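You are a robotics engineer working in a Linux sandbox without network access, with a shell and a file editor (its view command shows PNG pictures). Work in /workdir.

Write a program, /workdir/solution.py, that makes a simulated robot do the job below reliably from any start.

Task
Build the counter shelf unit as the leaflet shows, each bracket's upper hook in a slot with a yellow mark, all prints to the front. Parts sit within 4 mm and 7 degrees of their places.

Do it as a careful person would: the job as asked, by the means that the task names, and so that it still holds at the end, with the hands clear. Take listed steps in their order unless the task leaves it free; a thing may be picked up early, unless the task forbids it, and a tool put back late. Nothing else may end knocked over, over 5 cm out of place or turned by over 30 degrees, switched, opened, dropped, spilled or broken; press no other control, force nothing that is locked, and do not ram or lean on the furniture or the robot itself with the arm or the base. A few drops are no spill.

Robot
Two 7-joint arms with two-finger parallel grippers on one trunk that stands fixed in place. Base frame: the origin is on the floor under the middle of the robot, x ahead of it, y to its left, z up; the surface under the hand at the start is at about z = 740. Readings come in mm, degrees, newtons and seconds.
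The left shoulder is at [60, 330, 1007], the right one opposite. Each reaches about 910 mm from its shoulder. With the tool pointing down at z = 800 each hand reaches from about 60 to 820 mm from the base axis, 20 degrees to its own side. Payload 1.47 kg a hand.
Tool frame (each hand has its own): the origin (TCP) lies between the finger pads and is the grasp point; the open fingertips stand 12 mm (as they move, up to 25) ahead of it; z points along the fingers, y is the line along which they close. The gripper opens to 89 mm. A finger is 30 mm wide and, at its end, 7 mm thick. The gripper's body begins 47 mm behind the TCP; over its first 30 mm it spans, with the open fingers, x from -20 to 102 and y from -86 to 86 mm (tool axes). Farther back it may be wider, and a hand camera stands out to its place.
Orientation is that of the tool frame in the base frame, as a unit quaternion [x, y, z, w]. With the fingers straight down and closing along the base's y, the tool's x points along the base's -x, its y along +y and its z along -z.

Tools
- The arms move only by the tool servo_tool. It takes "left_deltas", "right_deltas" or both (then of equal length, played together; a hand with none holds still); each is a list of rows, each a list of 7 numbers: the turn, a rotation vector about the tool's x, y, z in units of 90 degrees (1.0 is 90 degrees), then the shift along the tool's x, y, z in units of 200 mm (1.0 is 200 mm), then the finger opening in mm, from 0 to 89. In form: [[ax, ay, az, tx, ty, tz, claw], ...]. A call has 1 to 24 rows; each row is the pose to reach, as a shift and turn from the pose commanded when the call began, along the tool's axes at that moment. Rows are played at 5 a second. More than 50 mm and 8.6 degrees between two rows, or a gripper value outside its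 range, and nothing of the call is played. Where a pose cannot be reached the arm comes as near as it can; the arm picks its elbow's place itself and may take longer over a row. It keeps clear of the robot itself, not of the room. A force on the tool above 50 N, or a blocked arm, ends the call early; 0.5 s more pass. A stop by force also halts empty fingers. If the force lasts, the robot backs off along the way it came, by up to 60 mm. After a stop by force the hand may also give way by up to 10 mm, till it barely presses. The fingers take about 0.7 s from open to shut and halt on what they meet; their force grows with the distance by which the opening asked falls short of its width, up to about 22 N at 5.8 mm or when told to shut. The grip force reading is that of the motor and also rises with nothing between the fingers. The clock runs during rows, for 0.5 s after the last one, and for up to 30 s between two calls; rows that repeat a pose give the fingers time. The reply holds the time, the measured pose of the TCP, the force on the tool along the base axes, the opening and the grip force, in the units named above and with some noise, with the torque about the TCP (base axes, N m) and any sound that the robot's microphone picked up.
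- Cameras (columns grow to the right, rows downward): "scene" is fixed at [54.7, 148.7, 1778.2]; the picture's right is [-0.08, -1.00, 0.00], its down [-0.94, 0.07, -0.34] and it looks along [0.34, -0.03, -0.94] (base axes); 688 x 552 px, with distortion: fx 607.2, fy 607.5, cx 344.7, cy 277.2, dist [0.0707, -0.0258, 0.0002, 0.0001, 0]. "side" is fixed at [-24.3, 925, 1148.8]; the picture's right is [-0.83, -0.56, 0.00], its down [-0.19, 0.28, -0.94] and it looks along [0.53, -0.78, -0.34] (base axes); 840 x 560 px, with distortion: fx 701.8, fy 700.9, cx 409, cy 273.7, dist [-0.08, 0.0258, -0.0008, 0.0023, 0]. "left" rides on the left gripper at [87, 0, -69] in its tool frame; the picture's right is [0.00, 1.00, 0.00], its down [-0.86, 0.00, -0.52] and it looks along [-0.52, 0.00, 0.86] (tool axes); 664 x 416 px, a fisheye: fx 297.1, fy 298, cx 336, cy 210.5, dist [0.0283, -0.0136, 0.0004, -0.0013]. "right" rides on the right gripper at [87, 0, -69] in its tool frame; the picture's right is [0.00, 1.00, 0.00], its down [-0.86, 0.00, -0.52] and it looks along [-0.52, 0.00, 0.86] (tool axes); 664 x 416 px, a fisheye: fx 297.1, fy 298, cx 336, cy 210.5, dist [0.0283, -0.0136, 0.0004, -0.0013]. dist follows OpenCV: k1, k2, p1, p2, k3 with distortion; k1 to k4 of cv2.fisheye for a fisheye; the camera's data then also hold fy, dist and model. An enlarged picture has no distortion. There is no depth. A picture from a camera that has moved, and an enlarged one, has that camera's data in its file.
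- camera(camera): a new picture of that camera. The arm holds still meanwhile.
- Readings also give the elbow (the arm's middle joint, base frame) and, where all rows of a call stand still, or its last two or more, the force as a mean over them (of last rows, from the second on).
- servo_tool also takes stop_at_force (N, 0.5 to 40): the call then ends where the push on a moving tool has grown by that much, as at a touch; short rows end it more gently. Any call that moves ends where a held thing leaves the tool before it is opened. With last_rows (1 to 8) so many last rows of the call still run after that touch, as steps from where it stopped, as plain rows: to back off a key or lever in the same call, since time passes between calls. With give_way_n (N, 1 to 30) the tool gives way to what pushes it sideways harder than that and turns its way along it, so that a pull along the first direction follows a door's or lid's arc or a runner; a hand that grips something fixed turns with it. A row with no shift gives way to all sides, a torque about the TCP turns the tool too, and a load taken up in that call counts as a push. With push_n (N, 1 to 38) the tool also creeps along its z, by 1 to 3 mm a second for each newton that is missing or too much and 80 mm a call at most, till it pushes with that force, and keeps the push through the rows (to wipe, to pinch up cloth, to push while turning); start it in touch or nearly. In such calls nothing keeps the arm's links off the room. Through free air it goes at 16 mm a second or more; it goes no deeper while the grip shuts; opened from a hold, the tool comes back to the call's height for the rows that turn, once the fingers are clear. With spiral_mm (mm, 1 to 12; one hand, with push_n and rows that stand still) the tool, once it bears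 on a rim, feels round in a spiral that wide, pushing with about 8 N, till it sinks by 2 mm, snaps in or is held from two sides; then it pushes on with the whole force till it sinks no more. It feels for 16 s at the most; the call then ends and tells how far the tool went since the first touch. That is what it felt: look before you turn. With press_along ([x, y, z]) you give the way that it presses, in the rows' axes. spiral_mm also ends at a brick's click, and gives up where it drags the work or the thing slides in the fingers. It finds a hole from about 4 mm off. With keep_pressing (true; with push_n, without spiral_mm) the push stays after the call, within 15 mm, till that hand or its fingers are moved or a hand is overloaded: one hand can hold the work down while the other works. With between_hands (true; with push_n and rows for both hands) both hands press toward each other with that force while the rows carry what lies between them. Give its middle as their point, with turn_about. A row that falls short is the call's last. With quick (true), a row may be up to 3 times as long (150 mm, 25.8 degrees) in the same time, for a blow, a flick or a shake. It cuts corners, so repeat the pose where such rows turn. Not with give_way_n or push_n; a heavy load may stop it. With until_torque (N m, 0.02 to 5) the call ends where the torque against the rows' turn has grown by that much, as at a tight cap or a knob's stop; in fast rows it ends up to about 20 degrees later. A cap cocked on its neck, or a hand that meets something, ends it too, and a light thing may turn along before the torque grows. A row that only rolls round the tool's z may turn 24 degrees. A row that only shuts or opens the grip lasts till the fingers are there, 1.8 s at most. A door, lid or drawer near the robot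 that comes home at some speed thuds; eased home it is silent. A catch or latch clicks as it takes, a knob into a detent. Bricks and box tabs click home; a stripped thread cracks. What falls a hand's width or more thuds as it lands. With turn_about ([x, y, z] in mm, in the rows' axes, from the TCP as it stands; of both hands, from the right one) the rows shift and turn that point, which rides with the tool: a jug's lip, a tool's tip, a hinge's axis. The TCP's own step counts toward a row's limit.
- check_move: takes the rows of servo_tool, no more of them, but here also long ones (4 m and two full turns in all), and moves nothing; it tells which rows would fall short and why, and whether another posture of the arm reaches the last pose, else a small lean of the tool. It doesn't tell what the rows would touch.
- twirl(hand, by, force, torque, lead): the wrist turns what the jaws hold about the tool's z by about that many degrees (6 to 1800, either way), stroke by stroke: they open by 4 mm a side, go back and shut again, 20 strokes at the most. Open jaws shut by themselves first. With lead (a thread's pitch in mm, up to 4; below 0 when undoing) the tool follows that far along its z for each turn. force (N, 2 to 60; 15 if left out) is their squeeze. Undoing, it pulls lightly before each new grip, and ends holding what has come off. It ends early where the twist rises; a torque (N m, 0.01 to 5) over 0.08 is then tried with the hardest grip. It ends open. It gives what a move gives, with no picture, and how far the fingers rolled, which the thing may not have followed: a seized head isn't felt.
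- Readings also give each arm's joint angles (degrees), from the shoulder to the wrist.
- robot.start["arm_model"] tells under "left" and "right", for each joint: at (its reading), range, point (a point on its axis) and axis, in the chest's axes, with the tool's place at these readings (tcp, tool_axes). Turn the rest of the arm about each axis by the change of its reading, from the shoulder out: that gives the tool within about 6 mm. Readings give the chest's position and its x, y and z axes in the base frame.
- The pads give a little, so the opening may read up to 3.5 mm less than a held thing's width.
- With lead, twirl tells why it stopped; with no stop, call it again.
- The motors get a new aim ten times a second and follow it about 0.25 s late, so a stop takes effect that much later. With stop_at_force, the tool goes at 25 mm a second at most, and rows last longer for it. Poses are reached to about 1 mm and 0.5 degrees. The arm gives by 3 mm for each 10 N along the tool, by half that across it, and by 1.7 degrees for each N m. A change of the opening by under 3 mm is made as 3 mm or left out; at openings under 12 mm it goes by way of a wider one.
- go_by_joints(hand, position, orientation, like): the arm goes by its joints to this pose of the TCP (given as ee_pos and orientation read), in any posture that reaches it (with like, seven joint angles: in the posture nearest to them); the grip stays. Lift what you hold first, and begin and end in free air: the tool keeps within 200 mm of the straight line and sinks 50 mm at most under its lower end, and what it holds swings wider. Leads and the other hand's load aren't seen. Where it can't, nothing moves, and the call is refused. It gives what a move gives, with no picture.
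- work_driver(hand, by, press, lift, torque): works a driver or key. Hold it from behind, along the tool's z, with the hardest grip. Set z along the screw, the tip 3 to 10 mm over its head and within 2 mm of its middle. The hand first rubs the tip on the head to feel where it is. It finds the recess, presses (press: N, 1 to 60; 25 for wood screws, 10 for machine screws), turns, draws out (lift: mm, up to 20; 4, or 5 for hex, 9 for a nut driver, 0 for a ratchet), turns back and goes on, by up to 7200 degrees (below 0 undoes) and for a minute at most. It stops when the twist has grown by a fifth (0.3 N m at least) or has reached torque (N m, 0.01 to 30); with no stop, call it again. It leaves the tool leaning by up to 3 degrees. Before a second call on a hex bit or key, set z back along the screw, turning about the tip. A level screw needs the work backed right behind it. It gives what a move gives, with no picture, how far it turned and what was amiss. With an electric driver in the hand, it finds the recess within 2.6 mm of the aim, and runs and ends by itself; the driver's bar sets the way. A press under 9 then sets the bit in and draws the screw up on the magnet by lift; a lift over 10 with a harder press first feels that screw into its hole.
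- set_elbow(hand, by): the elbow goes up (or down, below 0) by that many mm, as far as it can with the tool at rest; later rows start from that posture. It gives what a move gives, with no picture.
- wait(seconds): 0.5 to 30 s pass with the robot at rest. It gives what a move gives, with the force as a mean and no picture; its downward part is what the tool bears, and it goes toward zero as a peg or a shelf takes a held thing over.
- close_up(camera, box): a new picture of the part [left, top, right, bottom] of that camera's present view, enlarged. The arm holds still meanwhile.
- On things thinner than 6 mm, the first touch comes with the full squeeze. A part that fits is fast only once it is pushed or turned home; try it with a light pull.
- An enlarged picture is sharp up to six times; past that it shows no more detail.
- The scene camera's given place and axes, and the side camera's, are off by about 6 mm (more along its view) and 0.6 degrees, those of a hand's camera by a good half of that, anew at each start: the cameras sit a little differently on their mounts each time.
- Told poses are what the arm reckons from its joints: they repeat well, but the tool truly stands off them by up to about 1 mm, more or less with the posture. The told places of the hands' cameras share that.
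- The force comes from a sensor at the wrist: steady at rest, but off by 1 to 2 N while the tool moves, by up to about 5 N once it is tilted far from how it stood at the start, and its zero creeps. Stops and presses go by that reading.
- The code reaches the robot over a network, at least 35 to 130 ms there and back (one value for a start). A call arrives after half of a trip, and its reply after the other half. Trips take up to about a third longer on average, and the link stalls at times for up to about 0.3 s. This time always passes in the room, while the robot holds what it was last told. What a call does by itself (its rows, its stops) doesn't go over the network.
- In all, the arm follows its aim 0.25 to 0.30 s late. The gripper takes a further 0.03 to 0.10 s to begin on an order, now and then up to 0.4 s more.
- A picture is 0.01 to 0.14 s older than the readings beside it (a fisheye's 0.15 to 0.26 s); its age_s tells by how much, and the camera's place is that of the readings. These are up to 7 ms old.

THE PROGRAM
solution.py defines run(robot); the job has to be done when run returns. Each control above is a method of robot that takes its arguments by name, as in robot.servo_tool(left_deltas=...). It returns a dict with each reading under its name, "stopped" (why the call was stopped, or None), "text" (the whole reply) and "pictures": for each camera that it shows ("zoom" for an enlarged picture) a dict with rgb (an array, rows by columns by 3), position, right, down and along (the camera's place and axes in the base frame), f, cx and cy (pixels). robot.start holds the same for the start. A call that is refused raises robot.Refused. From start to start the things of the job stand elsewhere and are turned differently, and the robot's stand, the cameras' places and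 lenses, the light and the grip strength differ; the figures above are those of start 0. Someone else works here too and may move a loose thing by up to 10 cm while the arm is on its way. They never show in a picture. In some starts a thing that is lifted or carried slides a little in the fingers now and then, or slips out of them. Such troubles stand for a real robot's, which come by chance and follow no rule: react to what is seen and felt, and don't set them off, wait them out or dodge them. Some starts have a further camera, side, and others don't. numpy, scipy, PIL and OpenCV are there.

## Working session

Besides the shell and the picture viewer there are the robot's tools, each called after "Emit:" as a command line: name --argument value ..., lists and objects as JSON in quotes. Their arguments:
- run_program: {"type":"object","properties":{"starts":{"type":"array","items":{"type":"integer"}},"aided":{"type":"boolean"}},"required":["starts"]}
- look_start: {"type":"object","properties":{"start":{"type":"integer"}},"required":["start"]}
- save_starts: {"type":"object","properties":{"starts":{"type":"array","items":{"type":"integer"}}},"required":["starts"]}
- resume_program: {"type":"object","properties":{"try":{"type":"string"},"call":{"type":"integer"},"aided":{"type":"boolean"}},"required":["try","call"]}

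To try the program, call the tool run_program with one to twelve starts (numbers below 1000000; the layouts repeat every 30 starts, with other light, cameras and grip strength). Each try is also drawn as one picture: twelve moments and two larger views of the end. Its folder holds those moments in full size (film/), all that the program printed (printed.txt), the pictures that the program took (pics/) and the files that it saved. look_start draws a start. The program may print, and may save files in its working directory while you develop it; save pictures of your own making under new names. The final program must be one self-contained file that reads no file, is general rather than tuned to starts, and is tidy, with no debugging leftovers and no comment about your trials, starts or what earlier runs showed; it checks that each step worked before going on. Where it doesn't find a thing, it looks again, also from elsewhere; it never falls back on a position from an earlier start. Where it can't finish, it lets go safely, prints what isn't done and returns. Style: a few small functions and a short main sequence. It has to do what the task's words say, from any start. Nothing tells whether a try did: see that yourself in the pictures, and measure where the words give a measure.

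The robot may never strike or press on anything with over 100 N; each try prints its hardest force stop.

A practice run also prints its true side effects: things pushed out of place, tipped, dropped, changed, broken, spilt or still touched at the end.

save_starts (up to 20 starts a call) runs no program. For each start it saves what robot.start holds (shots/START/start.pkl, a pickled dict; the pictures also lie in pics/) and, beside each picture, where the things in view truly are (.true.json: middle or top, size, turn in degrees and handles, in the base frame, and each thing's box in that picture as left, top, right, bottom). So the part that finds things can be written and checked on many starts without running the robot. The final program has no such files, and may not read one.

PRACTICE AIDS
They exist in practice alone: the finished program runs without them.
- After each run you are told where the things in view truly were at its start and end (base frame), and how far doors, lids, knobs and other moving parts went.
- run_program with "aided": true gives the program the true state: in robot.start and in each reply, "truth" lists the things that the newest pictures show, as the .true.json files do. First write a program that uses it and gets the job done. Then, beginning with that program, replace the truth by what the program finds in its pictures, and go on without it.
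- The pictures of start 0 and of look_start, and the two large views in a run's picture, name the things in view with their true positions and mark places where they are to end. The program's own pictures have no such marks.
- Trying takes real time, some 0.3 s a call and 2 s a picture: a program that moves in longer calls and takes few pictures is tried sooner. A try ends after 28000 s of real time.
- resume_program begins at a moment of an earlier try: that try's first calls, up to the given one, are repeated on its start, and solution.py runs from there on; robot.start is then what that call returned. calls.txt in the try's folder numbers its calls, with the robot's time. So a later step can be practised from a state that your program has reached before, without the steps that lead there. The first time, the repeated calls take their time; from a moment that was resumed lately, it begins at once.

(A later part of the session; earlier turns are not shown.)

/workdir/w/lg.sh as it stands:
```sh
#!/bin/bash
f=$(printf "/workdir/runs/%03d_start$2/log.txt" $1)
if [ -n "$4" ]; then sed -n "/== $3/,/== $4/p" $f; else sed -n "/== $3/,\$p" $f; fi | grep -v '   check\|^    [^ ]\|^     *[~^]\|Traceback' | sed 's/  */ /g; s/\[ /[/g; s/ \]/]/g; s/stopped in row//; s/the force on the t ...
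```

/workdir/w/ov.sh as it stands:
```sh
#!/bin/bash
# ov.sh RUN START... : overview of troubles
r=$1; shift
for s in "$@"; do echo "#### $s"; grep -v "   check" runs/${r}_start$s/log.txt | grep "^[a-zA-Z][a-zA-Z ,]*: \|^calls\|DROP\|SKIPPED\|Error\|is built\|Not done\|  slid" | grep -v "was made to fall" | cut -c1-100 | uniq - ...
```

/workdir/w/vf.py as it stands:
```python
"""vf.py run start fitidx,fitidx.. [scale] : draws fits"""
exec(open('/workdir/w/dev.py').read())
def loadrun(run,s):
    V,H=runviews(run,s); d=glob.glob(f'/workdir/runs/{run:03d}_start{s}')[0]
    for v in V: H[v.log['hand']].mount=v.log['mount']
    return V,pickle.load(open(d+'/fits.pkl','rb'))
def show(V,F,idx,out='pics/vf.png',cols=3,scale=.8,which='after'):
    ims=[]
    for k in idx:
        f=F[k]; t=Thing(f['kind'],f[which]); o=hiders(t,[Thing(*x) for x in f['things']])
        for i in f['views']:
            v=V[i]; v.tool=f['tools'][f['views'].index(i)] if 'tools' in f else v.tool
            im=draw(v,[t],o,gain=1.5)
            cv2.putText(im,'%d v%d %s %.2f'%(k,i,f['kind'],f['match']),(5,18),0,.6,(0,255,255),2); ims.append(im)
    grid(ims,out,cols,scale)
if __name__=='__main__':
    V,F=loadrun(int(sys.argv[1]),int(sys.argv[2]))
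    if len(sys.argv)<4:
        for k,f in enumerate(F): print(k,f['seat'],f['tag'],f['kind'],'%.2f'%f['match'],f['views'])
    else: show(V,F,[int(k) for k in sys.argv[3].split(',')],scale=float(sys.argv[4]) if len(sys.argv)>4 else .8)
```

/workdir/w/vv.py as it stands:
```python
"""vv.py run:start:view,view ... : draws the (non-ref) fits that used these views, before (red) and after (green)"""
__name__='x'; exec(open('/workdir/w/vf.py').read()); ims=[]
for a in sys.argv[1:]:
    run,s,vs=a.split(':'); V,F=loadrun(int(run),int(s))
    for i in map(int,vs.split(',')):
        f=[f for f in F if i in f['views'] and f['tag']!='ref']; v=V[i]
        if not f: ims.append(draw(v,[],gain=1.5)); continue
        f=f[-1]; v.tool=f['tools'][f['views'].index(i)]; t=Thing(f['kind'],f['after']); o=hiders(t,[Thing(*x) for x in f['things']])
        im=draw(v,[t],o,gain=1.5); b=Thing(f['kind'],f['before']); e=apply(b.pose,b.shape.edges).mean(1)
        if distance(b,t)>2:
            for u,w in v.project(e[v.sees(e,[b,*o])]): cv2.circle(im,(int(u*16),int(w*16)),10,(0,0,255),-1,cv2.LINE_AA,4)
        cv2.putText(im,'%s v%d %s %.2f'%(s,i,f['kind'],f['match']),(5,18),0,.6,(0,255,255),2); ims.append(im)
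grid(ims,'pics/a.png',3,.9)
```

Emit:
run_program --starts '[240,241,242,243,244,245,246,247,248,249,250]'

```text
start 240: the program ran to its end; ended at 1126 s after 741 calls; force stops 0; side effects: none; picture: runs/040_start240/film.png
truly, at the start (base frame, mm): shelf base middle [544.0, 154.0, 761.0], turned 8.0 degrees; slotted upright middle [651.0, -86.0, 856.0], turned 101.0 degrees; back panel middle [418.0, -147.0, 794.0], turned -90.0 degrees; slotted upright middle [655.0, -214.0, 856.0], turned -4.0 degrees; back panel middle [473.0, -147.0, 794.0], turned -90.0 degrees; shelf bracket middle [303.0, 199.0, 765.0], turned -95.0 degrees; shelf divider middle [318.0, 230.0, 764.0], turned -5.0 degrees; shelf bracket middle [298.0, 137.0, 765.0], turned -95.0 degrees; shelf divider middle [313.0, 168.0, 764.0], turned -5.0 degrees; metal shelf middle [292.0, 381.0, 757.0], turned -94.0 degrees; price fence middle [322.0, -147.0, 761.0], turned -90.0 degrees; shelf bracket middle [293.0, 76.0, 765.0], turned -95.0 degrees; shelf divider middle [308.0, 106.0, 764.0], turned -5.0 degrees; shelf bracket middle [288.0, 14.0, 765.0], turned -95.0 degrees; shelf divider middle [303.0, 44.0, 764.0], turned -5.0 degrees; metal shelf middle [460.0, 406.0, 757.0], turned -91.0 degrees
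truly, at the end (base frame, mm): shelf base middle [544.0, 154.0, 761.0], turned 8.0 degrees; slotted upright middle [642.0, 216.0, 864.0], turned 8.0 degrees; back panel middle [539.0, 200.0, 928.0], turned -172.0 degrees; slotted upright middle [434.0, 186.0, 864.0], turned 8.0 degrees; back panel middle [536.0, 201.0, 831.0], turned 8.0 degrees; shelf bracket middle [303.0, 199.0, 765.0], turned -95.0 degrees; shelf divider middle [318.0, 228.0, 764.0], turned -4.0 degrees; shelf bracket middle [442.0, 137.0, 836.0], turned 8.0 degrees; shelf divider middle [313.0, 167.0, 764.0], turned -4.0 degrees; metal shelf middle [292.0, 381.0, 757.0], turned -94.0 degrees; price fence middle [552.0, 98.0, 778.0], turned 8.0 degrees; shelf bracket middle [293.0, 75.0, 765.0], turned -95.0 degrees; shelf divider middle [308.0, 105.0, 764.0], turned -4.0 degrees; shelf bracket middle [650.0, 166.0, 825.0], turned 10.0 degrees; shelf divider middle [303.0, 43.0, 764.0], turned -4.0 degrees; metal shelf middle [460.0, 406.0, 757.0], turned -91.0 degrees

start 241: the program ran to its end; ended at 2393 s after 1558 calls; force stops 0; side effects: none; picture: runs/040_start241/film.png
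truly, at the start (base frame, mm): shelf base middle [545.0, 182.0, 761.0], turned -180.0 degrees; slotted upright middle [627.0, -48.0, 856.0], turned -117.0 degrees; back panel middle [416.0, -143.0, 794.0], turned -95.0 degrees; slotted upright middle [677.0, -144.0, 856.0], turned 54.0 degrees; back panel middle [471.0, -148.0, 794.0], turned -95.0 degrees; shelf bracket middle [316.0, 197.0, 765.0], turned -91.0 degrees; shelf divider middle [329.0, 228.0, 764.0], turned -1.0 degrees; shelf bracket middle [315.0, 135.0, 765.0], turned -91.0 degrees; shelf divider middle [329.0, 166.0, 764.0], turned -1.0 degrees; metal shelf middle [305.0, 399.0, 757.0], turned -100.0 degrees; price fence middle [321.0, -135.0, 761.0], turned -95.0 degrees; shelf bracket middle [314.0, 73.0, 765.0], turned -91.0 degrees; shelf divider middle [328.0, 104.0, 764.0], turned -1.0 degrees; shelf bracket middle [313.0, 11.0, 765.0], turned -91.0 degrees; shelf divider middle [327.0, 42.0, 764.0], turned -1.0 degrees; metal shelf middle [479.0, 381.0, 757.0], turned -86.0 degrees
truly, at the end (base frame, mm): shelf base middle [545.0, 182.0, 761.0], turned -180.0 degrees; slotted upright middle [650.0, 135.0, 864.0], turned -180.0 degrees; back panel middle [546.0, 136.0, 928.0], turned -180.0 degrees; slotted upright middle [440.0, 135.0, 864.0], turned -180.0 degrees; back panel middle [546.0, 134.0, 831.0], turned 0.0 degrees; shelf bracket middle [441.0, 185.0, 924.0], turned -180.0 degrees; shelf divider middle [511.0, 190.0, 971.0], turned -90.0 degrees; shelf bracket middle [650.0, 185.0, 924.0], turned -180.0 degrees; shelf divider middle [581.0, 192.0, 971.0], turned -90.0 degrees; metal shelf middle [546.0, 194.0, 950.0], turned -180.0 degrees; price fence middle [545.0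, 238.0, 778.0], turned -180.0 degrees; shelf bracket middle [441.0, 184.0, 836.0], turned -180.0 degrees; shelf divider middle [511.0, 189.0, 883.0], turned 90.0 degrees; shelf bracket middle [651.0, 184.0, 836.0], turned 180.0 degrees; shelf divider middle [581.0, 189.0, 883.0], turned 90.0 degrees; metal shelf middle [546.0, 192.0, 862.0], turned -180.0 degrees

start 242: the program ran to its end; ended at 2364 s after 1740 calls; force stops 0; side effects: none; picture: runs/040_start242/film.png
truly, at the start (base frame, mm): shelf base middle [488.0, 205.0, 761.0], turned -92.0 degrees; slotted upright middle [622.0, 0.0, 856.0], turned 4.0 degrees; back panel middle [408.0, -47.0, 794.0], turned -88.0 degrees; slotted upright middle [602.0, 139.0, 856.0], turned -124.0 degrees; back panel middle [463.0, -45.0, 794.0], turned -88.0 degrees; shelf bracket middle [312.0, 299.0, 765.0], turned -94.0 degrees; shelf divider middle [327.0, 330.0, 764.0], turned -4.0 degrees; shelf bracket middle [307.0, 238.0, 765.0], turned -94.0 degrees; shelf divider middle [323.0, 268.0, 764.0], turned -4.0 degrees; metal shelf middle [296.0, 486.0, 757.0], turned -96.0 degrees; price fence middle [313.0, -50.0, 761.0], turned -88.0 degrees; shelf bracket middle [303.0, 176.0, 765.0], turned -94.0 degrees; shelf divider middle [318.0, 206.0, 764.0], turned -4.0 degrees; shelf bracket middle [299.0, 114.0, 765.0], turned -94.0 degrees; shelf divider middle [314.0, 144.0, 764.0], turned -4.0 degrees; metal shelf middle [427.0, 489.0, 757.0], turned -92.0 degrees
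truly, at the end (base frame, mm): shelf base middle [488.0, 205.0, 761.0], turned -92.0 degrees; slotted upright middle [532.0, 99.0, 864.0], turned -92.0 degrees; back panel middle [535.0, 204.0, 831.0], turned 88.0 degrees; slotted upright middle [538.0, 309.0, 864.0], turned -92.0 degrees; back panel middle [534.0, 203.0, 928.0], turned 88.0 degrees; shelf bracket middle [482.0, 100.0, 924.0], turned -92.0 degrees; shelf divider middle [479.0, 171.0, 971.0], turned 178.0 degrees; shelf bracket middle [488.0, 311.0, 924.0], turned -92.0 degrees; shelf divider middle [480.0, 241.0, 971.0], turned 178.0 degrees; metal shelf middle [476.0, 206.0, 950.0], turned -92.0 degrees; price fence middle [431.0, 207.0, 778.0], turned -92.0 degrees; shelf bracket middle [489.0, 309.0, 836.0], turned -92.0 degrees; shelf divider middle [479.0, 170.0, 883.0], turned 179.0 degrees; shelf bracket middle [483.0, 101.0, 836.0], turned -92.0 degrees; shelf divider middle [482.0, 240.0, 883.0], turned 179.0 degrees; metal shelf middle [478.0, 204.0, 862.0], turned -91.0 degrees

start 243: the program ran to its end; ended at 2123 s after 1543 calls; force stops 0; side effects: none; picture: runs/040_start243/film.png
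truly, at the start (base frame, mm): shelf base middle [581.0, 69.0, 761.0], turned -6.0 degrees; slotted upright middle [674.0, -49.0, 856.0], turned 19.0 degrees; back panel middle [467.0, -147.0, 794.0], turned -90.0 degrees; slotted upright middle [290.0, -128.0, 856.0], turned -107.0 degrees; back panel middle [522.0, -147.0, 794.0], turned -90.0 degrees; shelf bracket middle [362.0, 197.0, 765.0], turned -90.0 degrees; shelf divider middle [375.0, 229.0, 764.0], turned 0.0 degrees; shelf bracket middle [362.0, 135.0, 765.0], turned -90.0 degrees; shelf divider middle [375.0, 167.0, 764.0], turned 0.0 degrees; metal shelf middle [349.0, 385.0, 757.0], turned -93.0 degrees; price fence middle [372.0, -147.0, 761.0], turned -90.0 degrees; shelf bracket middle [362.0, 73.0, 765.0], turned -90.0 degrees; shelf divider middle [375.0, 105.0, 764.0], turned 0.0 degrees; shelf bracket middle [362.0, 11.0, 765.0], turned -90.0 degrees; shelf divider middle [375.0, 43.0, 764.0], turned 0.0 degrees; metal shelf middle [481.0, 398.0, 757.0], turned -98.0 degrees
truly, at the end (base frame, mm): shelf base middle [581.0, 69.0, 761.0], turned -6.0 degrees; slotted upright middle [690.0, 105.0, 864.0], turned -6.0 degrees; back panel middle [584.0, 114.0, 928.0], turned -5.0 degrees; slotted upright middle [481.0, 126.0, 864.0], turned -6.0 degrees; back panel middle [584.0, 116.0, 831.0], turned -6.0 degrees; shelf bracket middle [476.0, 77.0, 836.0], turned -6.0 degrees; shelf divider middle [544.0, 63.0, 971.0], turned 85.0 degrees; shelf bracket middle [475.0, 76.0, 924.0], turned -6.0 degrees; shelf divider middle [546.0, 64.0, 883.0], turned -96.0 degrees; metal shelf middle [580.0, 58.0, 950.0], turned -5.0 degrees; price fence middle [574.0, 12.0, 778.0], turned -6.0 degrees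; shelf bracket middle [686.0, 56.0, 836.0], turned -6.0 degrees; shelf divider middle [615.0, 58.0, 971.0], turned -95.0 degrees; shelf bracket middle [685.0, 55.0, 924.0], turned -6.0 degrees; shelf divider middle [615.0, 58.0, 883.0], turned -96.0 degrees; metal shelf middle [579.0, 58.0, 862.0], turned -6.0 degrees

start 244: the program ran to its end; ended at 2648 s after 1831 calls; force stops 0; side effects: none; picture: runs/040_start244/film.png
truly, at the start (base frame, mm): shelf base middle [524.0, 79.0, 761.0], turned -88.0 degrees; slotted upright middle [664.0, 87.0, 856.0], turned -64.0 degrees; back panel middle [405.0, -179.0, 794.0], turned -91.0 degrees; slotted upright middle [635.0, -62.0, 856.0], turned 117.0 degrees; back panel middle [460.0, -180.0, 794.0], turned -91.0 degrees; shelf bracket middle [351.0, 155.0, 765.0], turned -97.0 degrees; shelf divider middle [368.0, 184.0, 764.0], turned -7.0 degrees; shelf bracket middle [344.0, 93.0, 765.0], turned -97.0 degrees; shelf divider middle [360.0, 123.0, 764.0], turned -7.0 degrees; metal shelf middle [321.0, 340.0, 757.0], turned -91.0 degrees; price fence middle [309.0, -177.0, 761.0], turned -91.0 degrees; shelf bracket middle [336.0, 31.0, 765.0], turned -97.0 degrees; shelf divider middle [353.0, 61.0, 764.0], turned -7.0 degrees; shelf bracket middle [329.0, -30.0, 765.0], turned -97.0 degrees; shelf divider middle [346.0, 0.0, 764.0], turned -7.0 degrees; metal shelf middle [473.0, 348.0, 757.0], turned -92.0 degrees
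truly, at the end (base frame, mm): shelf base middle [524.0, 79.0, 761.0], turned -88.0 degrees; slotted upright middle [566.0, 186.0, 864.0], turned -88.0 degrees; back panel middle [570.0, 80.0, 928.0], turned -88.0 degrees; slotted upright middle [576.0, -24.0, 864.0], turned -88.0 degrees; back panel middle [571.0, 80.0, 831.0], turned -88.0 degrees; shelf bracket middle [517.0, 184.0, 836.0], turned -88.0 degrees; shelf divider middle [515.0, 114.0, 883.0], turned 2.0 degrees; shelf bracket middle [526.0, -27.0, 836.0], turned -88.0 degrees; shelf divider middle [518.0, 43.0, 883.0], turned -178.0 degrees; metal shelf middle [513.0, 78.0, 862.0], turned -88.0 degrees; price fence middle [467.0, 77.0, 778.0], turned -88.0 degrees; shelf bracket middle [525.0, -26.0, 924.0], turned -88.0 degrees; shelf divider middle [517.0, 42.0, 971.0], turned -178.0 degrees; shelf bracket middle [516.0, 183.0, 924.0], turned -88.0 degrees; shelf divider middle [514.0, 112.0, 971.0], turned 2.0 degrees; metal shelf middle [512.0, 78.0, 950.0], turned -88.0 degrees

start 245: the program ran to its end; ended at 2630 s after 1778 calls; force stops 0; side effects: none; picture: runs/040_start245/film.png
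truly, at the start (base frame, mm): shelf base middle [495.0, 172.0, 761.0], turned -88.0 degrees; slotted upright middle [620.0, 187.0, 856.0], turned 33.0 degrees; back panel middle [414.0, -90.0, 794.0], turned -94.0 degrees; slotted upright middle [605.0, 45.0, 856.0], turned -109.0 degrees; back panel middle [469.0, -95.0, 794.0], turned -94.0 degrees; shelf bracket middle [321.0, 252.0, 765.0], turned -85.0 degrees; shelf divider middle [331.0, 285.0, 764.0], turned 5.0 degrees; shelf bracket middle [327.0, 190.0, 765.0], turned -85.0 degrees; shelf divider middle [337.0, 223.0, 764.0], turned 5.0 degrees; metal shelf middle [308.0, 442.0, 757.0], turned -80.0 degrees; price fence middle [319.0, -83.0, 761.0], turned -94.0 degrees; shelf bracket middle [332.0, 129.0, 765.0], turned -85.0 degrees; shelf divider middle [342.0, 161.0, 764.0], turned 5.0 degrees; shelf bracket middle [338.0, 67.0, 765.0], turned -85.0 degrees; shelf divider middle [348.0, 100.0, 764.0], turned 5.0 degrees; metal shelf middle [466.0, 445.0, 757.0], turned -89.0 degrees
truly, at the end (base frame, mm): shelf base middle [495.0, 172.0, 761.0], turned -88.0 degrees; slotted upright middle [539.0, 278.0, 864.0], turned -88.0 degrees; back panel middle [542.0, 174.0, 831.0], turned 92.0 degrees; slotted upright middle [545.0, 68.0, 864.0], turned -88.0 degrees; back panel middle [540.0, 173.0, 928.0], turned 92.0 degrees; shelf bracket middle [489.0, 276.0, 924.0], turned -88.0 degrees; shelf divider middle [488.0, 136.0, 971.0], turned 2.0 degrees; shelf bracket middle [495.0, 68.0, 836.0], turned -88.0 degrees; shelf divider middle [489.0, 137.0, 883.0], turned -178.0 degrees; metal shelf middle [484.0, 170.0, 950.0], turned -88.0 degrees; price fence middle [437.0, 170.0, 778.0], turned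 -88.0 degrees; shelf bracket middle [489.0, 278.0, 836.0], turned -88.0 degrees; shelf divider middle [486.0, 207.0, 883.0], turned -178.0 degrees; shelf bracket middle [494.0, 67.0, 924.0], turned -88.0 degrees; shelf divider middle [486.0, 207.0, 971.0], turned -178.0 degrees; metal shelf middle [484.0, 172.0, 862.0], turned -88.0 degrees

start 246: the program ran to its end; ended at 2565 s after 1817 calls; force stops 0; side effects: none; picture: runs/040_start246/film.png
truly, at the start (base frame, mm): shelf base middle [602.0, 164.0, 761.0], turned -94.0 degrees; slotted upright middle [708.0, -74.0, 856.0], turned -98.0 degrees; back panel middle [510.0, -94.0, 794.0], turned -93.0 degrees; slotted upright middle [740.0, 20.0, 856.0], turned -81.0 degrees; back panel middle [565.0, -96.0, 794.0], turned -93.0 degrees; shelf bracket middle [409.0, 268.0, 765.0], turned -87.0 degrees; shelf divider middle [420.0, 300.0, 764.0], turned 3.0 degrees; shelf bracket middle [413.0, 206.0, 765.0], turned -87.0 degrees; shelf divider middle [424.0, 238.0, 764.0], turned 3.0 degrees; metal shelf middle [419.0, 448.0, 757.0], turned -90.0 degrees; price fence middle [414.0, -89.0, 761.0], turned -93.0 degrees; shelf bracket middle [416.0, 144.0, 765.0], turned -87.0 degrees; shelf divider middle [427.0, 176.0, 764.0], turned 3.0 degrees; shelf bracket middle [419.0, 82.0, 765.0], turned -87.0 degrees; shelf divider middle [431.0, 114.0, 764.0], turned 3.0 degrees; metal shelf middle [542.0, 456.0, 757.0], turned -92.0 degrees
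truly, at the end (base frame, mm): shelf base middle [602.0, 164.0, 761.0], turned -94.0 degrees; slotted upright middle [642.0, 56.0, 864.0], turned -94.0 degrees; back panel middle [648.0, 160.0, 928.0], turned -94.0 degrees; slotted upright middle [656.0, 265.0, 864.0], turned -94.0 degrees; back panel middle [649.0, 160.0, 831.0], turned -94.0 degrees; shelf bracket middle [606.0, 269.0, 924.0], turned -94.0 degrees; shelf divider middle [591.0, 130.0, 971.0], turned -4.0 degrees; shelf bracket middle [592.0, 59.0, 836.0], turned -94.0 degrees; shelf divider middle [593.0, 128.0, 883.0], turned -4.0 degrees; metal shelf middle [589.0, 164.0, 950.0], turned -94.0 degrees; price fence middle [544.0, 167.0, 778.0], turned -94.0 degrees; shelf bracket middle [591.0, 59.0, 924.0], turned -94.0 degrees; shelf divider middle [595.0, 200.0, 971.0], turned 176.0 degrees; shelf bracket middle [607.0, 269.0, 836.0], turned -94.0 degrees; shelf divider middle [598.0, 198.0, 883.0], turned 176.0 degrees; metal shelf middle [592.0, 164.0, 862.0], turned -94.0 degrees

start 247: the program ran to its end; ended at 2540 s after 1772 calls; force stops 0; side effects: none; picture: runs/040_start247/film.png
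truly, at the start (base frame, mm): shelf base middle [540.0, 141.0, 761.0], turned 6.0 degrees; slotted upright middle [622.0, -74.0, 856.0], turned -156.0 degrees; back panel middle [403.0, -94.0, 794.0], turned -90.0 degrees; slotted upright middle [659.0, -176.0, 856.0], turned -119.0 degrees; back panel middle [458.0, -94.0, 794.0], turned -90.0 degrees; shelf bracket middle [305.0, 275.0, 765.0], turned -94.0 degrees; shelf divider middle [320.0, 305.0, 764.0], turned -4.0 degrees; shelf bracket middle [301.0, 213.0, 765.0], turned -94.0 degrees; shelf divider middle [316.0, 243.0, 764.0], turned -4.0 degrees; metal shelf middle [301.0, 457.0, 757.0], turned 99.0 degrees; price fence middle [308.0, -94.0, 761.0], turned -90.0 degrees; shelf bracket middle [297.0, 151.0, 765.0], turned -94.0 degrees; shelf divider middle [312.0, 182.0, 764.0], turned -4.0 degrees; shelf bracket middle [293.0, 89.0, 765.0], turned -94.0 degrees; shelf divider middle [308.0, 120.0, 764.0], turned -4.0 degrees; metal shelf middle [451.0, 455.0, 757.0], turned -93.0 degrees
truly, at the end (base frame, mm): shelf base middle [540.0, 141.0, 761.0], turned 6.0 degrees; slotted upright middle [640.0, 199.0, 864.0], turned 6.0 degrees; back panel middle [535.0, 188.0, 831.0], turned 6.0 degrees; slotted upright middle [431.0, 177.0, 864.0], turned 6.0 degrees; back panel middle [536.0, 187.0, 928.0], turned -174.0 degrees; shelf bracket middle [645.0, 148.0, 924.0], turned 6.0 degrees; shelf divider middle [577.0, 136.0, 883.0], turned -84.0 degrees; shelf bracket middle [437.0, 127.0, 924.0], turned 6.0 degrees; shelf divider middle [507.0, 128.0, 971.0], turned -83.0 degrees; metal shelf middle [542.0, 130.0, 862.0], turned 6.0 degrees; price fence middle [546.0, 84.0, 778.0], turned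 6.0 degrees; shelf bracket middle [436.0, 128.0, 836.0], turned 6.0 degrees; shelf divider middle [508.0, 129.0, 883.0], turned 96.0 degrees; shelf bracket middle [646.0, 149.0, 836.0], turned 6.0 degrees; shelf divider middle [577.0, 136.0, 971.0], turned 97.0 degrees; metal shelf middle [543.0, 129.0, 950.0], turned 7.0 degrees

start 248: the program ran to its end; ended at 2526 s after 1737 calls; force stops 0; side effects: none; picture: runs/040_start248/film.png
truly, at the start (base frame, mm): shelf base middle [521.0, 53.0, 761.0], turned -87.0 degrees; slotted upright middle [460.0, -332.0, 856.0], turned 69.0 degrees; back panel middle [468.0, -197.0, 794.0], turned -90.0 degrees; slotted upright middle [651.0, -237.0, 856.0], turned 96.0 degrees; back panel middle [523.0, -197.0, 794.0], turned -90.0 degrees; shelf bracket middle [335.0, 144.0, 765.0], turned -85.0 degrees; shelf divider middle [345.0, 176.0, 764.0], turned 5.0 degrees; shelf bracket middle [341.0, 82.0, 765.0], turned -85.0 degrees; shelf divider middle [351.0, 115.0, 764.0], turned 5.0 degrees; metal shelf middle [363.0, 349.0, 757.0], turned -94.0 degrees; price fence middle [372.0, -197.0, 761.0], turned -90.0 degrees; shelf bracket middle [346.0, 20.0, 765.0], turned -85.0 degrees; shelf divider middle [356.0, 53.0, 764.0], turned 5.0 degrees; shelf bracket middle [351.0, -41.0, 765.0], turned -85.0 degrees; shelf divider middle [362.0, -9.0, 764.0], turned 5.0 degrees; metal shelf middle [516.0, 317.0, 757.0], turned -90.0 degrees
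truly, at the end (base frame, mm): shelf base middle [521.0, 53.0, 761.0], turned -88.0 degrees; slotted upright middle [563.0, 160.0, 864.0], turned -88.0 degrees; back panel middle [569.0, 54.0, 831.0], turned 93.0 degrees; slotted upright middle [572.0, -50.0, 864.0], turned -88.0 degrees; back panel middle [567.0, 56.0, 928.0], turned -87.0 degrees; shelf bracket middle [514.0, 158.0, 836.0], turned -87.0 degrees; shelf divider middle [512.0, 88.0, 883.0], turned -178.0 degrees; shelf bracket middle [513.0, 158.0, 924.0], turned -87.0 degrees; shelf divider middle [516.0, 18.0, 883.0], turned 2.0 degrees; metal shelf middle [509.0, 52.0, 950.0], turned -87.0 degrees; price fence middle [470.0, 52.0, 876.0], turned -88.0 degrees; shelf bracket middle [522.0, -52.0, 924.0], turned -87.0 degrees; shelf divider middle [513.0, 17.0, 971.0], turned -177.0 degrees; shelf bracket middle [523.0, -53.0, 836.0], turned -88.0 degrees; shelf divider middle [510.0, 86.0, 971.0], turned 3.0 degrees; metal shelf middle [511.0, 53.0, 862.0], turned -88.0 degrees

start 249: the program ran to its end; ended at 2156 s after 1548 calls; force stops 0; side effects: none; picture: runs/040_start249/film.png
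truly, at the start (base frame, mm): shelf base middle [493.0, 55.0, 761.0], turned -89.0 degrees; slotted upright middle [619.0, -155.0, 856.0], turned 94.0 degrees; back panel middle [418.0, -197.0, 794.0], turned -90.0 degrees; slotted upright middle [630.0, 33.0, 856.0], turned 118.0 degrees; back panel middle [473.0, -197.0, 794.0], turned -90.0 degrees; shelf bracket middle [282.0, 160.0, 765.0], turned -88.0 degrees; shelf divider middle [294.0, 192.0, 764.0], turned 2.0 degrees; shelf bracket middle [284.0, 98.0, 765.0], turned -88.0 degrees; shelf divider middle [296.0, 130.0, 764.0], turned 2.0 degrees; metal shelf middle [313.0, 347.0, 757.0], turned -90.0 degrees; price fence middle [322.0, -197.0, 761.0], turned -90.0 degrees; shelf bracket middle [286.0, 36.0, 765.0], turned -88.0 degrees; shelf divider middle [298.0, 68.0, 764.0], turned 2.0 degrees; shelf bracket middle [288.0, -26.0, 765.0], turned -88.0 degrees; shelf divider middle [300.0, 6.0, 764.0], turned 2.0 degrees; metal shelf middle [450.0, 337.0, 757.0], turned 90.0 degrees
truly, at the end (base frame, mm): shelf base middle [494.0, 55.0, 761.0], turned -89.0 degrees; slotted upright middle [542.0, -49.0, 864.0], turned -89.0 degrees; back panel middle [539.0, 56.0, 928.0], turned -89.0 degrees; slotted upright middle [539.0, 161.0, 864.0], turned -89.0 degrees; back panel middle [541.0, 55.0, 831.0], turned 91.0 degrees; shelf bracket middle [492.0, -50.0, 836.0], turned -90.0 degrees; shelf divider middle [486.0, 90.0, 883.0], turned 0.0 degrees; shelf bracket middle [490.0, 160.0, 836.0], turned -89.0 degrees; shelf divider middle [487.0, 19.0, 883.0], turned 0.0 degrees; metal shelf middle [483.0, 55.0, 950.0], turned -89.0 degrees; price fence middle [437.0, 54.0, 778.0], turned -89.0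 degrees; shelf bracket middle [491.0, -50.0, 924.0], turned -90.0 degrees; shelf divider middle [485.0, 89.0, 971.0], turned -179.0 degrees; shelf bracket middle [489.0, 160.0, 924.0], turned -89.0 degrees; shelf divider middle [486.0, 20.0, 971.0], turned -179.0 degrees; metal shelf middle [484.0, 55.0, 862.0], turned -90.0 degrees

start 250: the program ran to its end; ended at 2172 s after 1525 calls; force stops 0; side effects: none; picture: runs/040_start250/film.png
truly, at the start (base frame, mm): shelf base middle [503.0, 58.0, 761.0], turned -82.0 degrees; slotted upright middle [624.0, -156.0, 856.0], turned -178.0 degrees; back panel middle [418.0, -197.0, 794.0], turned -90.0 degrees; slotted upright middle [235.0, -305.0, 856.0], turned -70.0 degrees; back panel middle [473.0, -197.0, 794.0], turned -90.0 degrees; shelf bracket middle [336.0, 139.0, 765.0], turned -90.0 degrees; shelf divider middle [349.0, 170.0, 764.0], turned 0.0 degrees; shelf bracket middle [336.0, 77.0, 765.0], turned -90.0 degrees; shelf divider middle [349.0, 108.0, 764.0], turned 0.0 degrees; metal shelf middle [295.0, 334.0, 757.0], turned -91.0 degrees; price fence middle [322.0, -197.0, 761.0], turned -90.0 degrees; shelf bracket middle [336.0, 15.0, 765.0], turned -90.0 degrees; shelf divider middle [349.0, 46.0, 764.0], turned 0.0 degrees; shelf bracket middle [336.0, -47.0, 765.0], turned -90.0 degrees; shelf divider middle [349.0, -16.0, 764.0], turned 0.0 degrees; metal shelf middle [459.0, 324.0, 757.0], turned -98.0 degrees
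truly, at the end (base frame, mm): shelf base middle [503.0, 58.0, 761.0], turned -82.0 degrees; slotted upright middle [564.0, -40.0, 864.0], turned -82.0 degrees; back panel middle [548.0, 64.0, 928.0], turned 98.0 degrees; slotted upright middle [535.0, 168.0, 864.0], turned -82.0 degrees; back panel middle [550.0, 63.0, 831.0], turned -82.0 degrees; shelf bracket middle [486.0, 162.0, 836.0], turned -82.0 degrees; shelf divider middle [492.0, 90.0, 883.0], turned -172.0 degrees; shelf bracket middle [514.0, -47.0, 924.0], turned -82.0 degrees; shelf divider middle [501.0, 20.0, 883.0], turned -172.0 degrees; metal shelf middle [491.0, 55.0, 950.0], turned -82.0 degrees; price fence middle [446.0, 50.0, 778.0], turned -82.0 degrees; shelf bracket middle [485.0, 161.0, 924.0], turned -82.0 degrees; shelf divider middle [500.0, 22.0, 971.0], turned -172.0 degrees; shelf bracket middle [515.0, -47.0, 836.0], turned -82.0 degrees; shelf divider middle [489.0, 91.0, 971.0], turned 8.0 degrees; metal shelf middle [493.0, 56.0, 862.0], turned -82.0 degrees
```

```bash
cd /workdir && cp -r src old/src_040 && w/ov.sh 040 240 241 242 243 244 245 246 247 248 249 250 | cut -c1-140; cat runs/040_start240/printed.txt
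```

```text
#### 240
lower right bracket: the lower right bracket is not in its place
11 lower right bracket: the place of the lower right bracket is out of reach
Not done, as the lower right bracket could not be set. Still to be set: 2 x shelf, 2 x fence, 4 x di
calls 741 sim 1126.1 real 1285 cpu 164
#### 241
right upright: the upright slipped from the fingers
The shelf unit is built.
calls 1558 sim 2392.9 real 2410 cpu 285
#### 242
upper shelf: the shelf is not where it was
The shelf unit is built.
calls 1740 sim 2363.6 real 2456 cpu 243
#### 243
The shelf unit is built.
calls 1543 sim 2122.6 real 2203 cpu 193
#### 244
lower shelf: the shelf slipped from the fingers
upper shelf: the shelf slipped from the fingers
upper left divider: the divider slipped from the fingers
The shelf unit is built.
calls 1831 sim 2648.3 real 2704 cpu 433
#### 245
left upright: the upright slipped from the fingers
lower shelf: the shelf slipped from the fingers
The shelf unit is built.
calls 1778 sim 2629.6 real 2649 cpu 346
#### 246
lower right bracket: the bracket slipped from the fingers
lower fence: the fence slipped from the fingers
The shelf unit is built.
calls 1817 sim 2565.0 real 2584 cpu 263
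#### 247
lower fence: the fence slipped from the fingers
upper right bracket: the bracket slipped from the fingers
upper shelf: the shelf is not where it was
The shelf unit is built.
calls 1772 sim 2539.7 real 2560 cpu 299
#### 248
left upright: the upright slipped from the fingers
upper left bracket: the bracket slipped from the fingers
The shelf unit is built.
calls 1737 sim 2525.5 real 2592 cpu 313
#### 249
The shelf unit is built.
calls 1548 sim 2155.5 real 2168 cpu 194
#### 250
The shelf unit is built.
calls 1525 sim 2172.3 real 2206 cpu 226
```

```bash
cd /workdir && w/lg.sh 40 240 "lower left bracket" | cut -c1-170 | head -90
```

```text
== lower left bracket call 466 t 733.4 cpu 109
 plan right 31.0 [-54.6 -0. 8.5 0. 165. 0.] 16 0.0
 inspect bracket [(0.68, 0.0), (0.35, 0.0)]
 fit bracket 0.68 [-0.03 -0.02 0.06 -0.11 -0.04 -0.03] v [78, 79]
 plan right 31.1 [-54.6 -0. 8.5 0. 165. 0.] 16 0.0
 fit bracket 0.73 [-0.26 -0.56 0.1 -0.12 -0.05 -0.11] v [80, 81]
 fit bracket 0.74 [-0.04 0.02 -0.05 0.01 -0.1 0.] v [82]
 gripped 2.9 [0.1 -0.1 -0.3] [0.09 0. 0.51 0. -0.24 -0.]
 fit upright 0.77 [0.69 -0.92 0.51 0.05 -0.21 -0.17] v [83, 84]
 fit ref upright 0.59 [-0.06 0.35 -0.02 -0.01 -0. -0.] v [85]
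 fit held bracket 0.66 [0.47 -0. 1.02 -0. 0.02 0.] v [85]
 at [-11.59 0.07 7.01]
 fit ref upright 0.63 [-0.17 0.37 -0.02 -0.01 -0. -0.] v [86]
 fit held bracket 0.67 [0.19 -0. 1.29 -0. -0.1 0.] v [86]
 felt [1.2 0. 7.4 0.] at [0.23 0.03 7.01] [0.4 -0.8 -1.3]
 [527] stop:  5 (right hand): F
 felt [1.2 0. -4. 0.] at [0.32 -0.46 6.14] [0.5 -1. -0.1]
 [530] stop:  4 (right hand): F
 felt [1.2 0. -4. 0.] at [0.3 -1.18 7.05] [0.5 -1.4 -1.5]
 [533] stop:  6 (right hand): F
 felt [1.2 0. -4. 0.] at [0.31 0.15 5.94] [0.6 -0.4 -0.1]
 [536] stop:  5 (right hand): F
 felt [1.2 0. -4. 0.] at [0.63 -0.32 6.15] [1.2 -1.3 -0.8]
 [539] stop:  3 (right hand): F
 felt [1.2 0. -4. 0.] at [0.54 -1.55 7.73] [0.1 -1.2 -1.2]
 [542] stop:  7 (right hand): F
 felt [1.2 0. -4. 0.] at [0.11 0.18 6.14] [0.5 -0.3 -0.2]
 [545] stop:  5 (right hand): F
 felt [1.2 0. -4. 0.] at [0.57 -1.43 6.25] [0.9 -2.6 0.]
 [548] stop:  12 (right hand): F
 felt [1.2 0. -4. 0.] at [-0.51 -1.44 0.19] [0.2 -0.1 0.2]
 fit ref upright 0.68 [-0.23 0.24 -0.05 -0.01 -0. -0.] v [87]
 fit held bracket 0.65 [0.54 -0. 0.82 -0. 0.1 0.] v [87]
 fit seated bracket 0.76 [-1.16 -1.3 -0.14 -0.32 -0.89 -0.18] v [88, 89]
== lower right bracket call 563 t 869.9 cpu 115
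 plan left 33.1 [-64.43 -0. 7.7 0. 170. 0.] 16 0.0
 inspect bracket [(0.69, 0.0), (0.34, 0.0)]
 fit bracket 0.69 [-0. -0.01 -0. -0.06 0.01 -0.02] v [90, 91]
 plan left 33.3 [-64.43 -0. 7.7 0. 170. 0.] 16 0.0
 fit bracket 0.72 [-0.52 -1.21 0.02 -0.1 0.04 0.18] v [92, 93]
 fit bracket 0.73 [0.04 0.07 0.02 0.11 -0.06 -0.05] v [94]
 gripped 2.9 [-0.1 0. 0.] [-0.13 -0. -0.68 0. 0.29 -0.]
 fit upright 0.75 [0.2 0.29 -0.14 0.05 0.22 0.15] v [95, 96]
 fit ref upright 0.62 [-0. -0.39 -0.27 -0. -0. 0.] v [97]
 fit held bracket 0.65 [0.72 0. -3.03 0. 0.18 0.] v [97]
 at [-11.94 -0.11 8.02]
 fit ref upright 0.61 [0.14 -0.95 -0.15 -0.01 -0. -0.] v [98]
 fit held bracket 0.65 [-0.1 0. -0.82 0. 0.1 -0.] v [98]
 [622] stop:  8 (left hand): F
 felt [1.2 0. 7.4 0.] at [-6.28 0.18 6.45] [-0.3 -0.1 -0.8]
 felt [1.2 0. 7.4 0.] at [0.4 -0.7 6.41] [0. -1. -0.6]
 [626] stop:  5 (left hand): F
 felt [1.2 0. -4. 0.] at [0.38 -0.14 3.92] [0. -1.4 -1.]
 [629] stop:  7 (left hand): F
 felt [1.2 0. -4. 0.] at [0.47 -1.07 3.4] [-0.1 -1.4 0.3]
 fit ref upright 0.49 [-0.07 0.36 -0.06 -0. -0. 0.] v [99]
 fit held bracket 0.59 [-1.28 0. -0.72 0. 0.3 -0.] v [99]
 fit seated bracket 0.37 [-0.32 1.46 1.89 -1.52 -1.24 7.61] v [100, 101]
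lower right bracket: the lower right bracket is not in its place
 gone bracket 0.4496660593423332 7.669260869557412
 stray bracket bracket 0.29 0.57 [649. 167. 822.] [651. 165. 836.]
 stray bracket bracket 0.27 0.51 [648. 163. 835.] [650. 170. 840.]
 stray bracket bracket 0.27 0.58 [652. 162. 845.] [650. 167. 837.]
 stray bracket bracket 0.27 0.42 [652. 170. 837.] [651. 161. 824.]
 stray bracket bracket 0.27 0.57 [654. 168. 818.] [650. 169. 837.]
 stray bracket bracket 0.27 0.50 [650. 175. 864.] [647. 186. 861.]
 stray bracket bracket 0.26 0.55 [648. 167. 825.] [649. 176. 827.]
 stray bracket bracket 0.26 0.43 [650. 179. 842.] [647. 186. 847.]
[('pla', 0.6, 416, -145, 748), ('sma', 0.51, 308, 122, 751), ('hol', 0.59, 547, 391, 749), ('she', 0.48, 461, 407, 756), ('she', 0.47, 289, 382, 756), ('fen', 0.62, 281, 
 fit seated bracket 0.25 [-1.01 0.72 -1.42 0.71 -0.93 1.22] v [112, 113, 114]
 inspect bracket [(0.57, 0.0), (0.38, 0.0), (0.58, 0.0), (0.31, 0.0)]
 inspect bracket [(0.62, 0.0), (0.32, 0.0), (0.57, 0.0), (0.36, 0.0)]
 fit bracket 0.62 [0.02 -0. -0.01 0. 0.01 -0.] v [115, 116, 117]
lower right bracket: the place of the lower right bracket is out of reach
 short left [4. 1. 3. -0. -0. 0.] [8.8, -5.2, -47.4, 86.7, -3.9, 91.6, 0.1]
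lower right bracket: the place of the lower right bracket is out of reach
lower right bracket: the place of the lower right bracket is out of reach
lower right bracket: the place of the lower right bracket is out of reach
lower right bracket: the place of the lower right bracket is out of reach
lower right bracket: the place of the lower right bracket is out of reach
lower right bracket: the place of the lower right bracket is out of reach
lower right bracket: the place of the lower right bracket is out of reach
lower right bracket: the place of the lower right bracket is out of reach
lower right bracket: the place of the lower right bracket is out of reach
lower right bracket: the place of the lower right bracket is out of reach
Not done, as the lower right bracket could not be set. Still to be set: 2 x shelf, 2 x fence, 4 x divider, 3 x bracket, 1 x header.
calls 741 sim 1126.1 real 1285 cpu 164
```

```bash
cd /workdir && python3 w/vv.py 40:240:97,98,99,100,101,116
```

```text
(no output)
```

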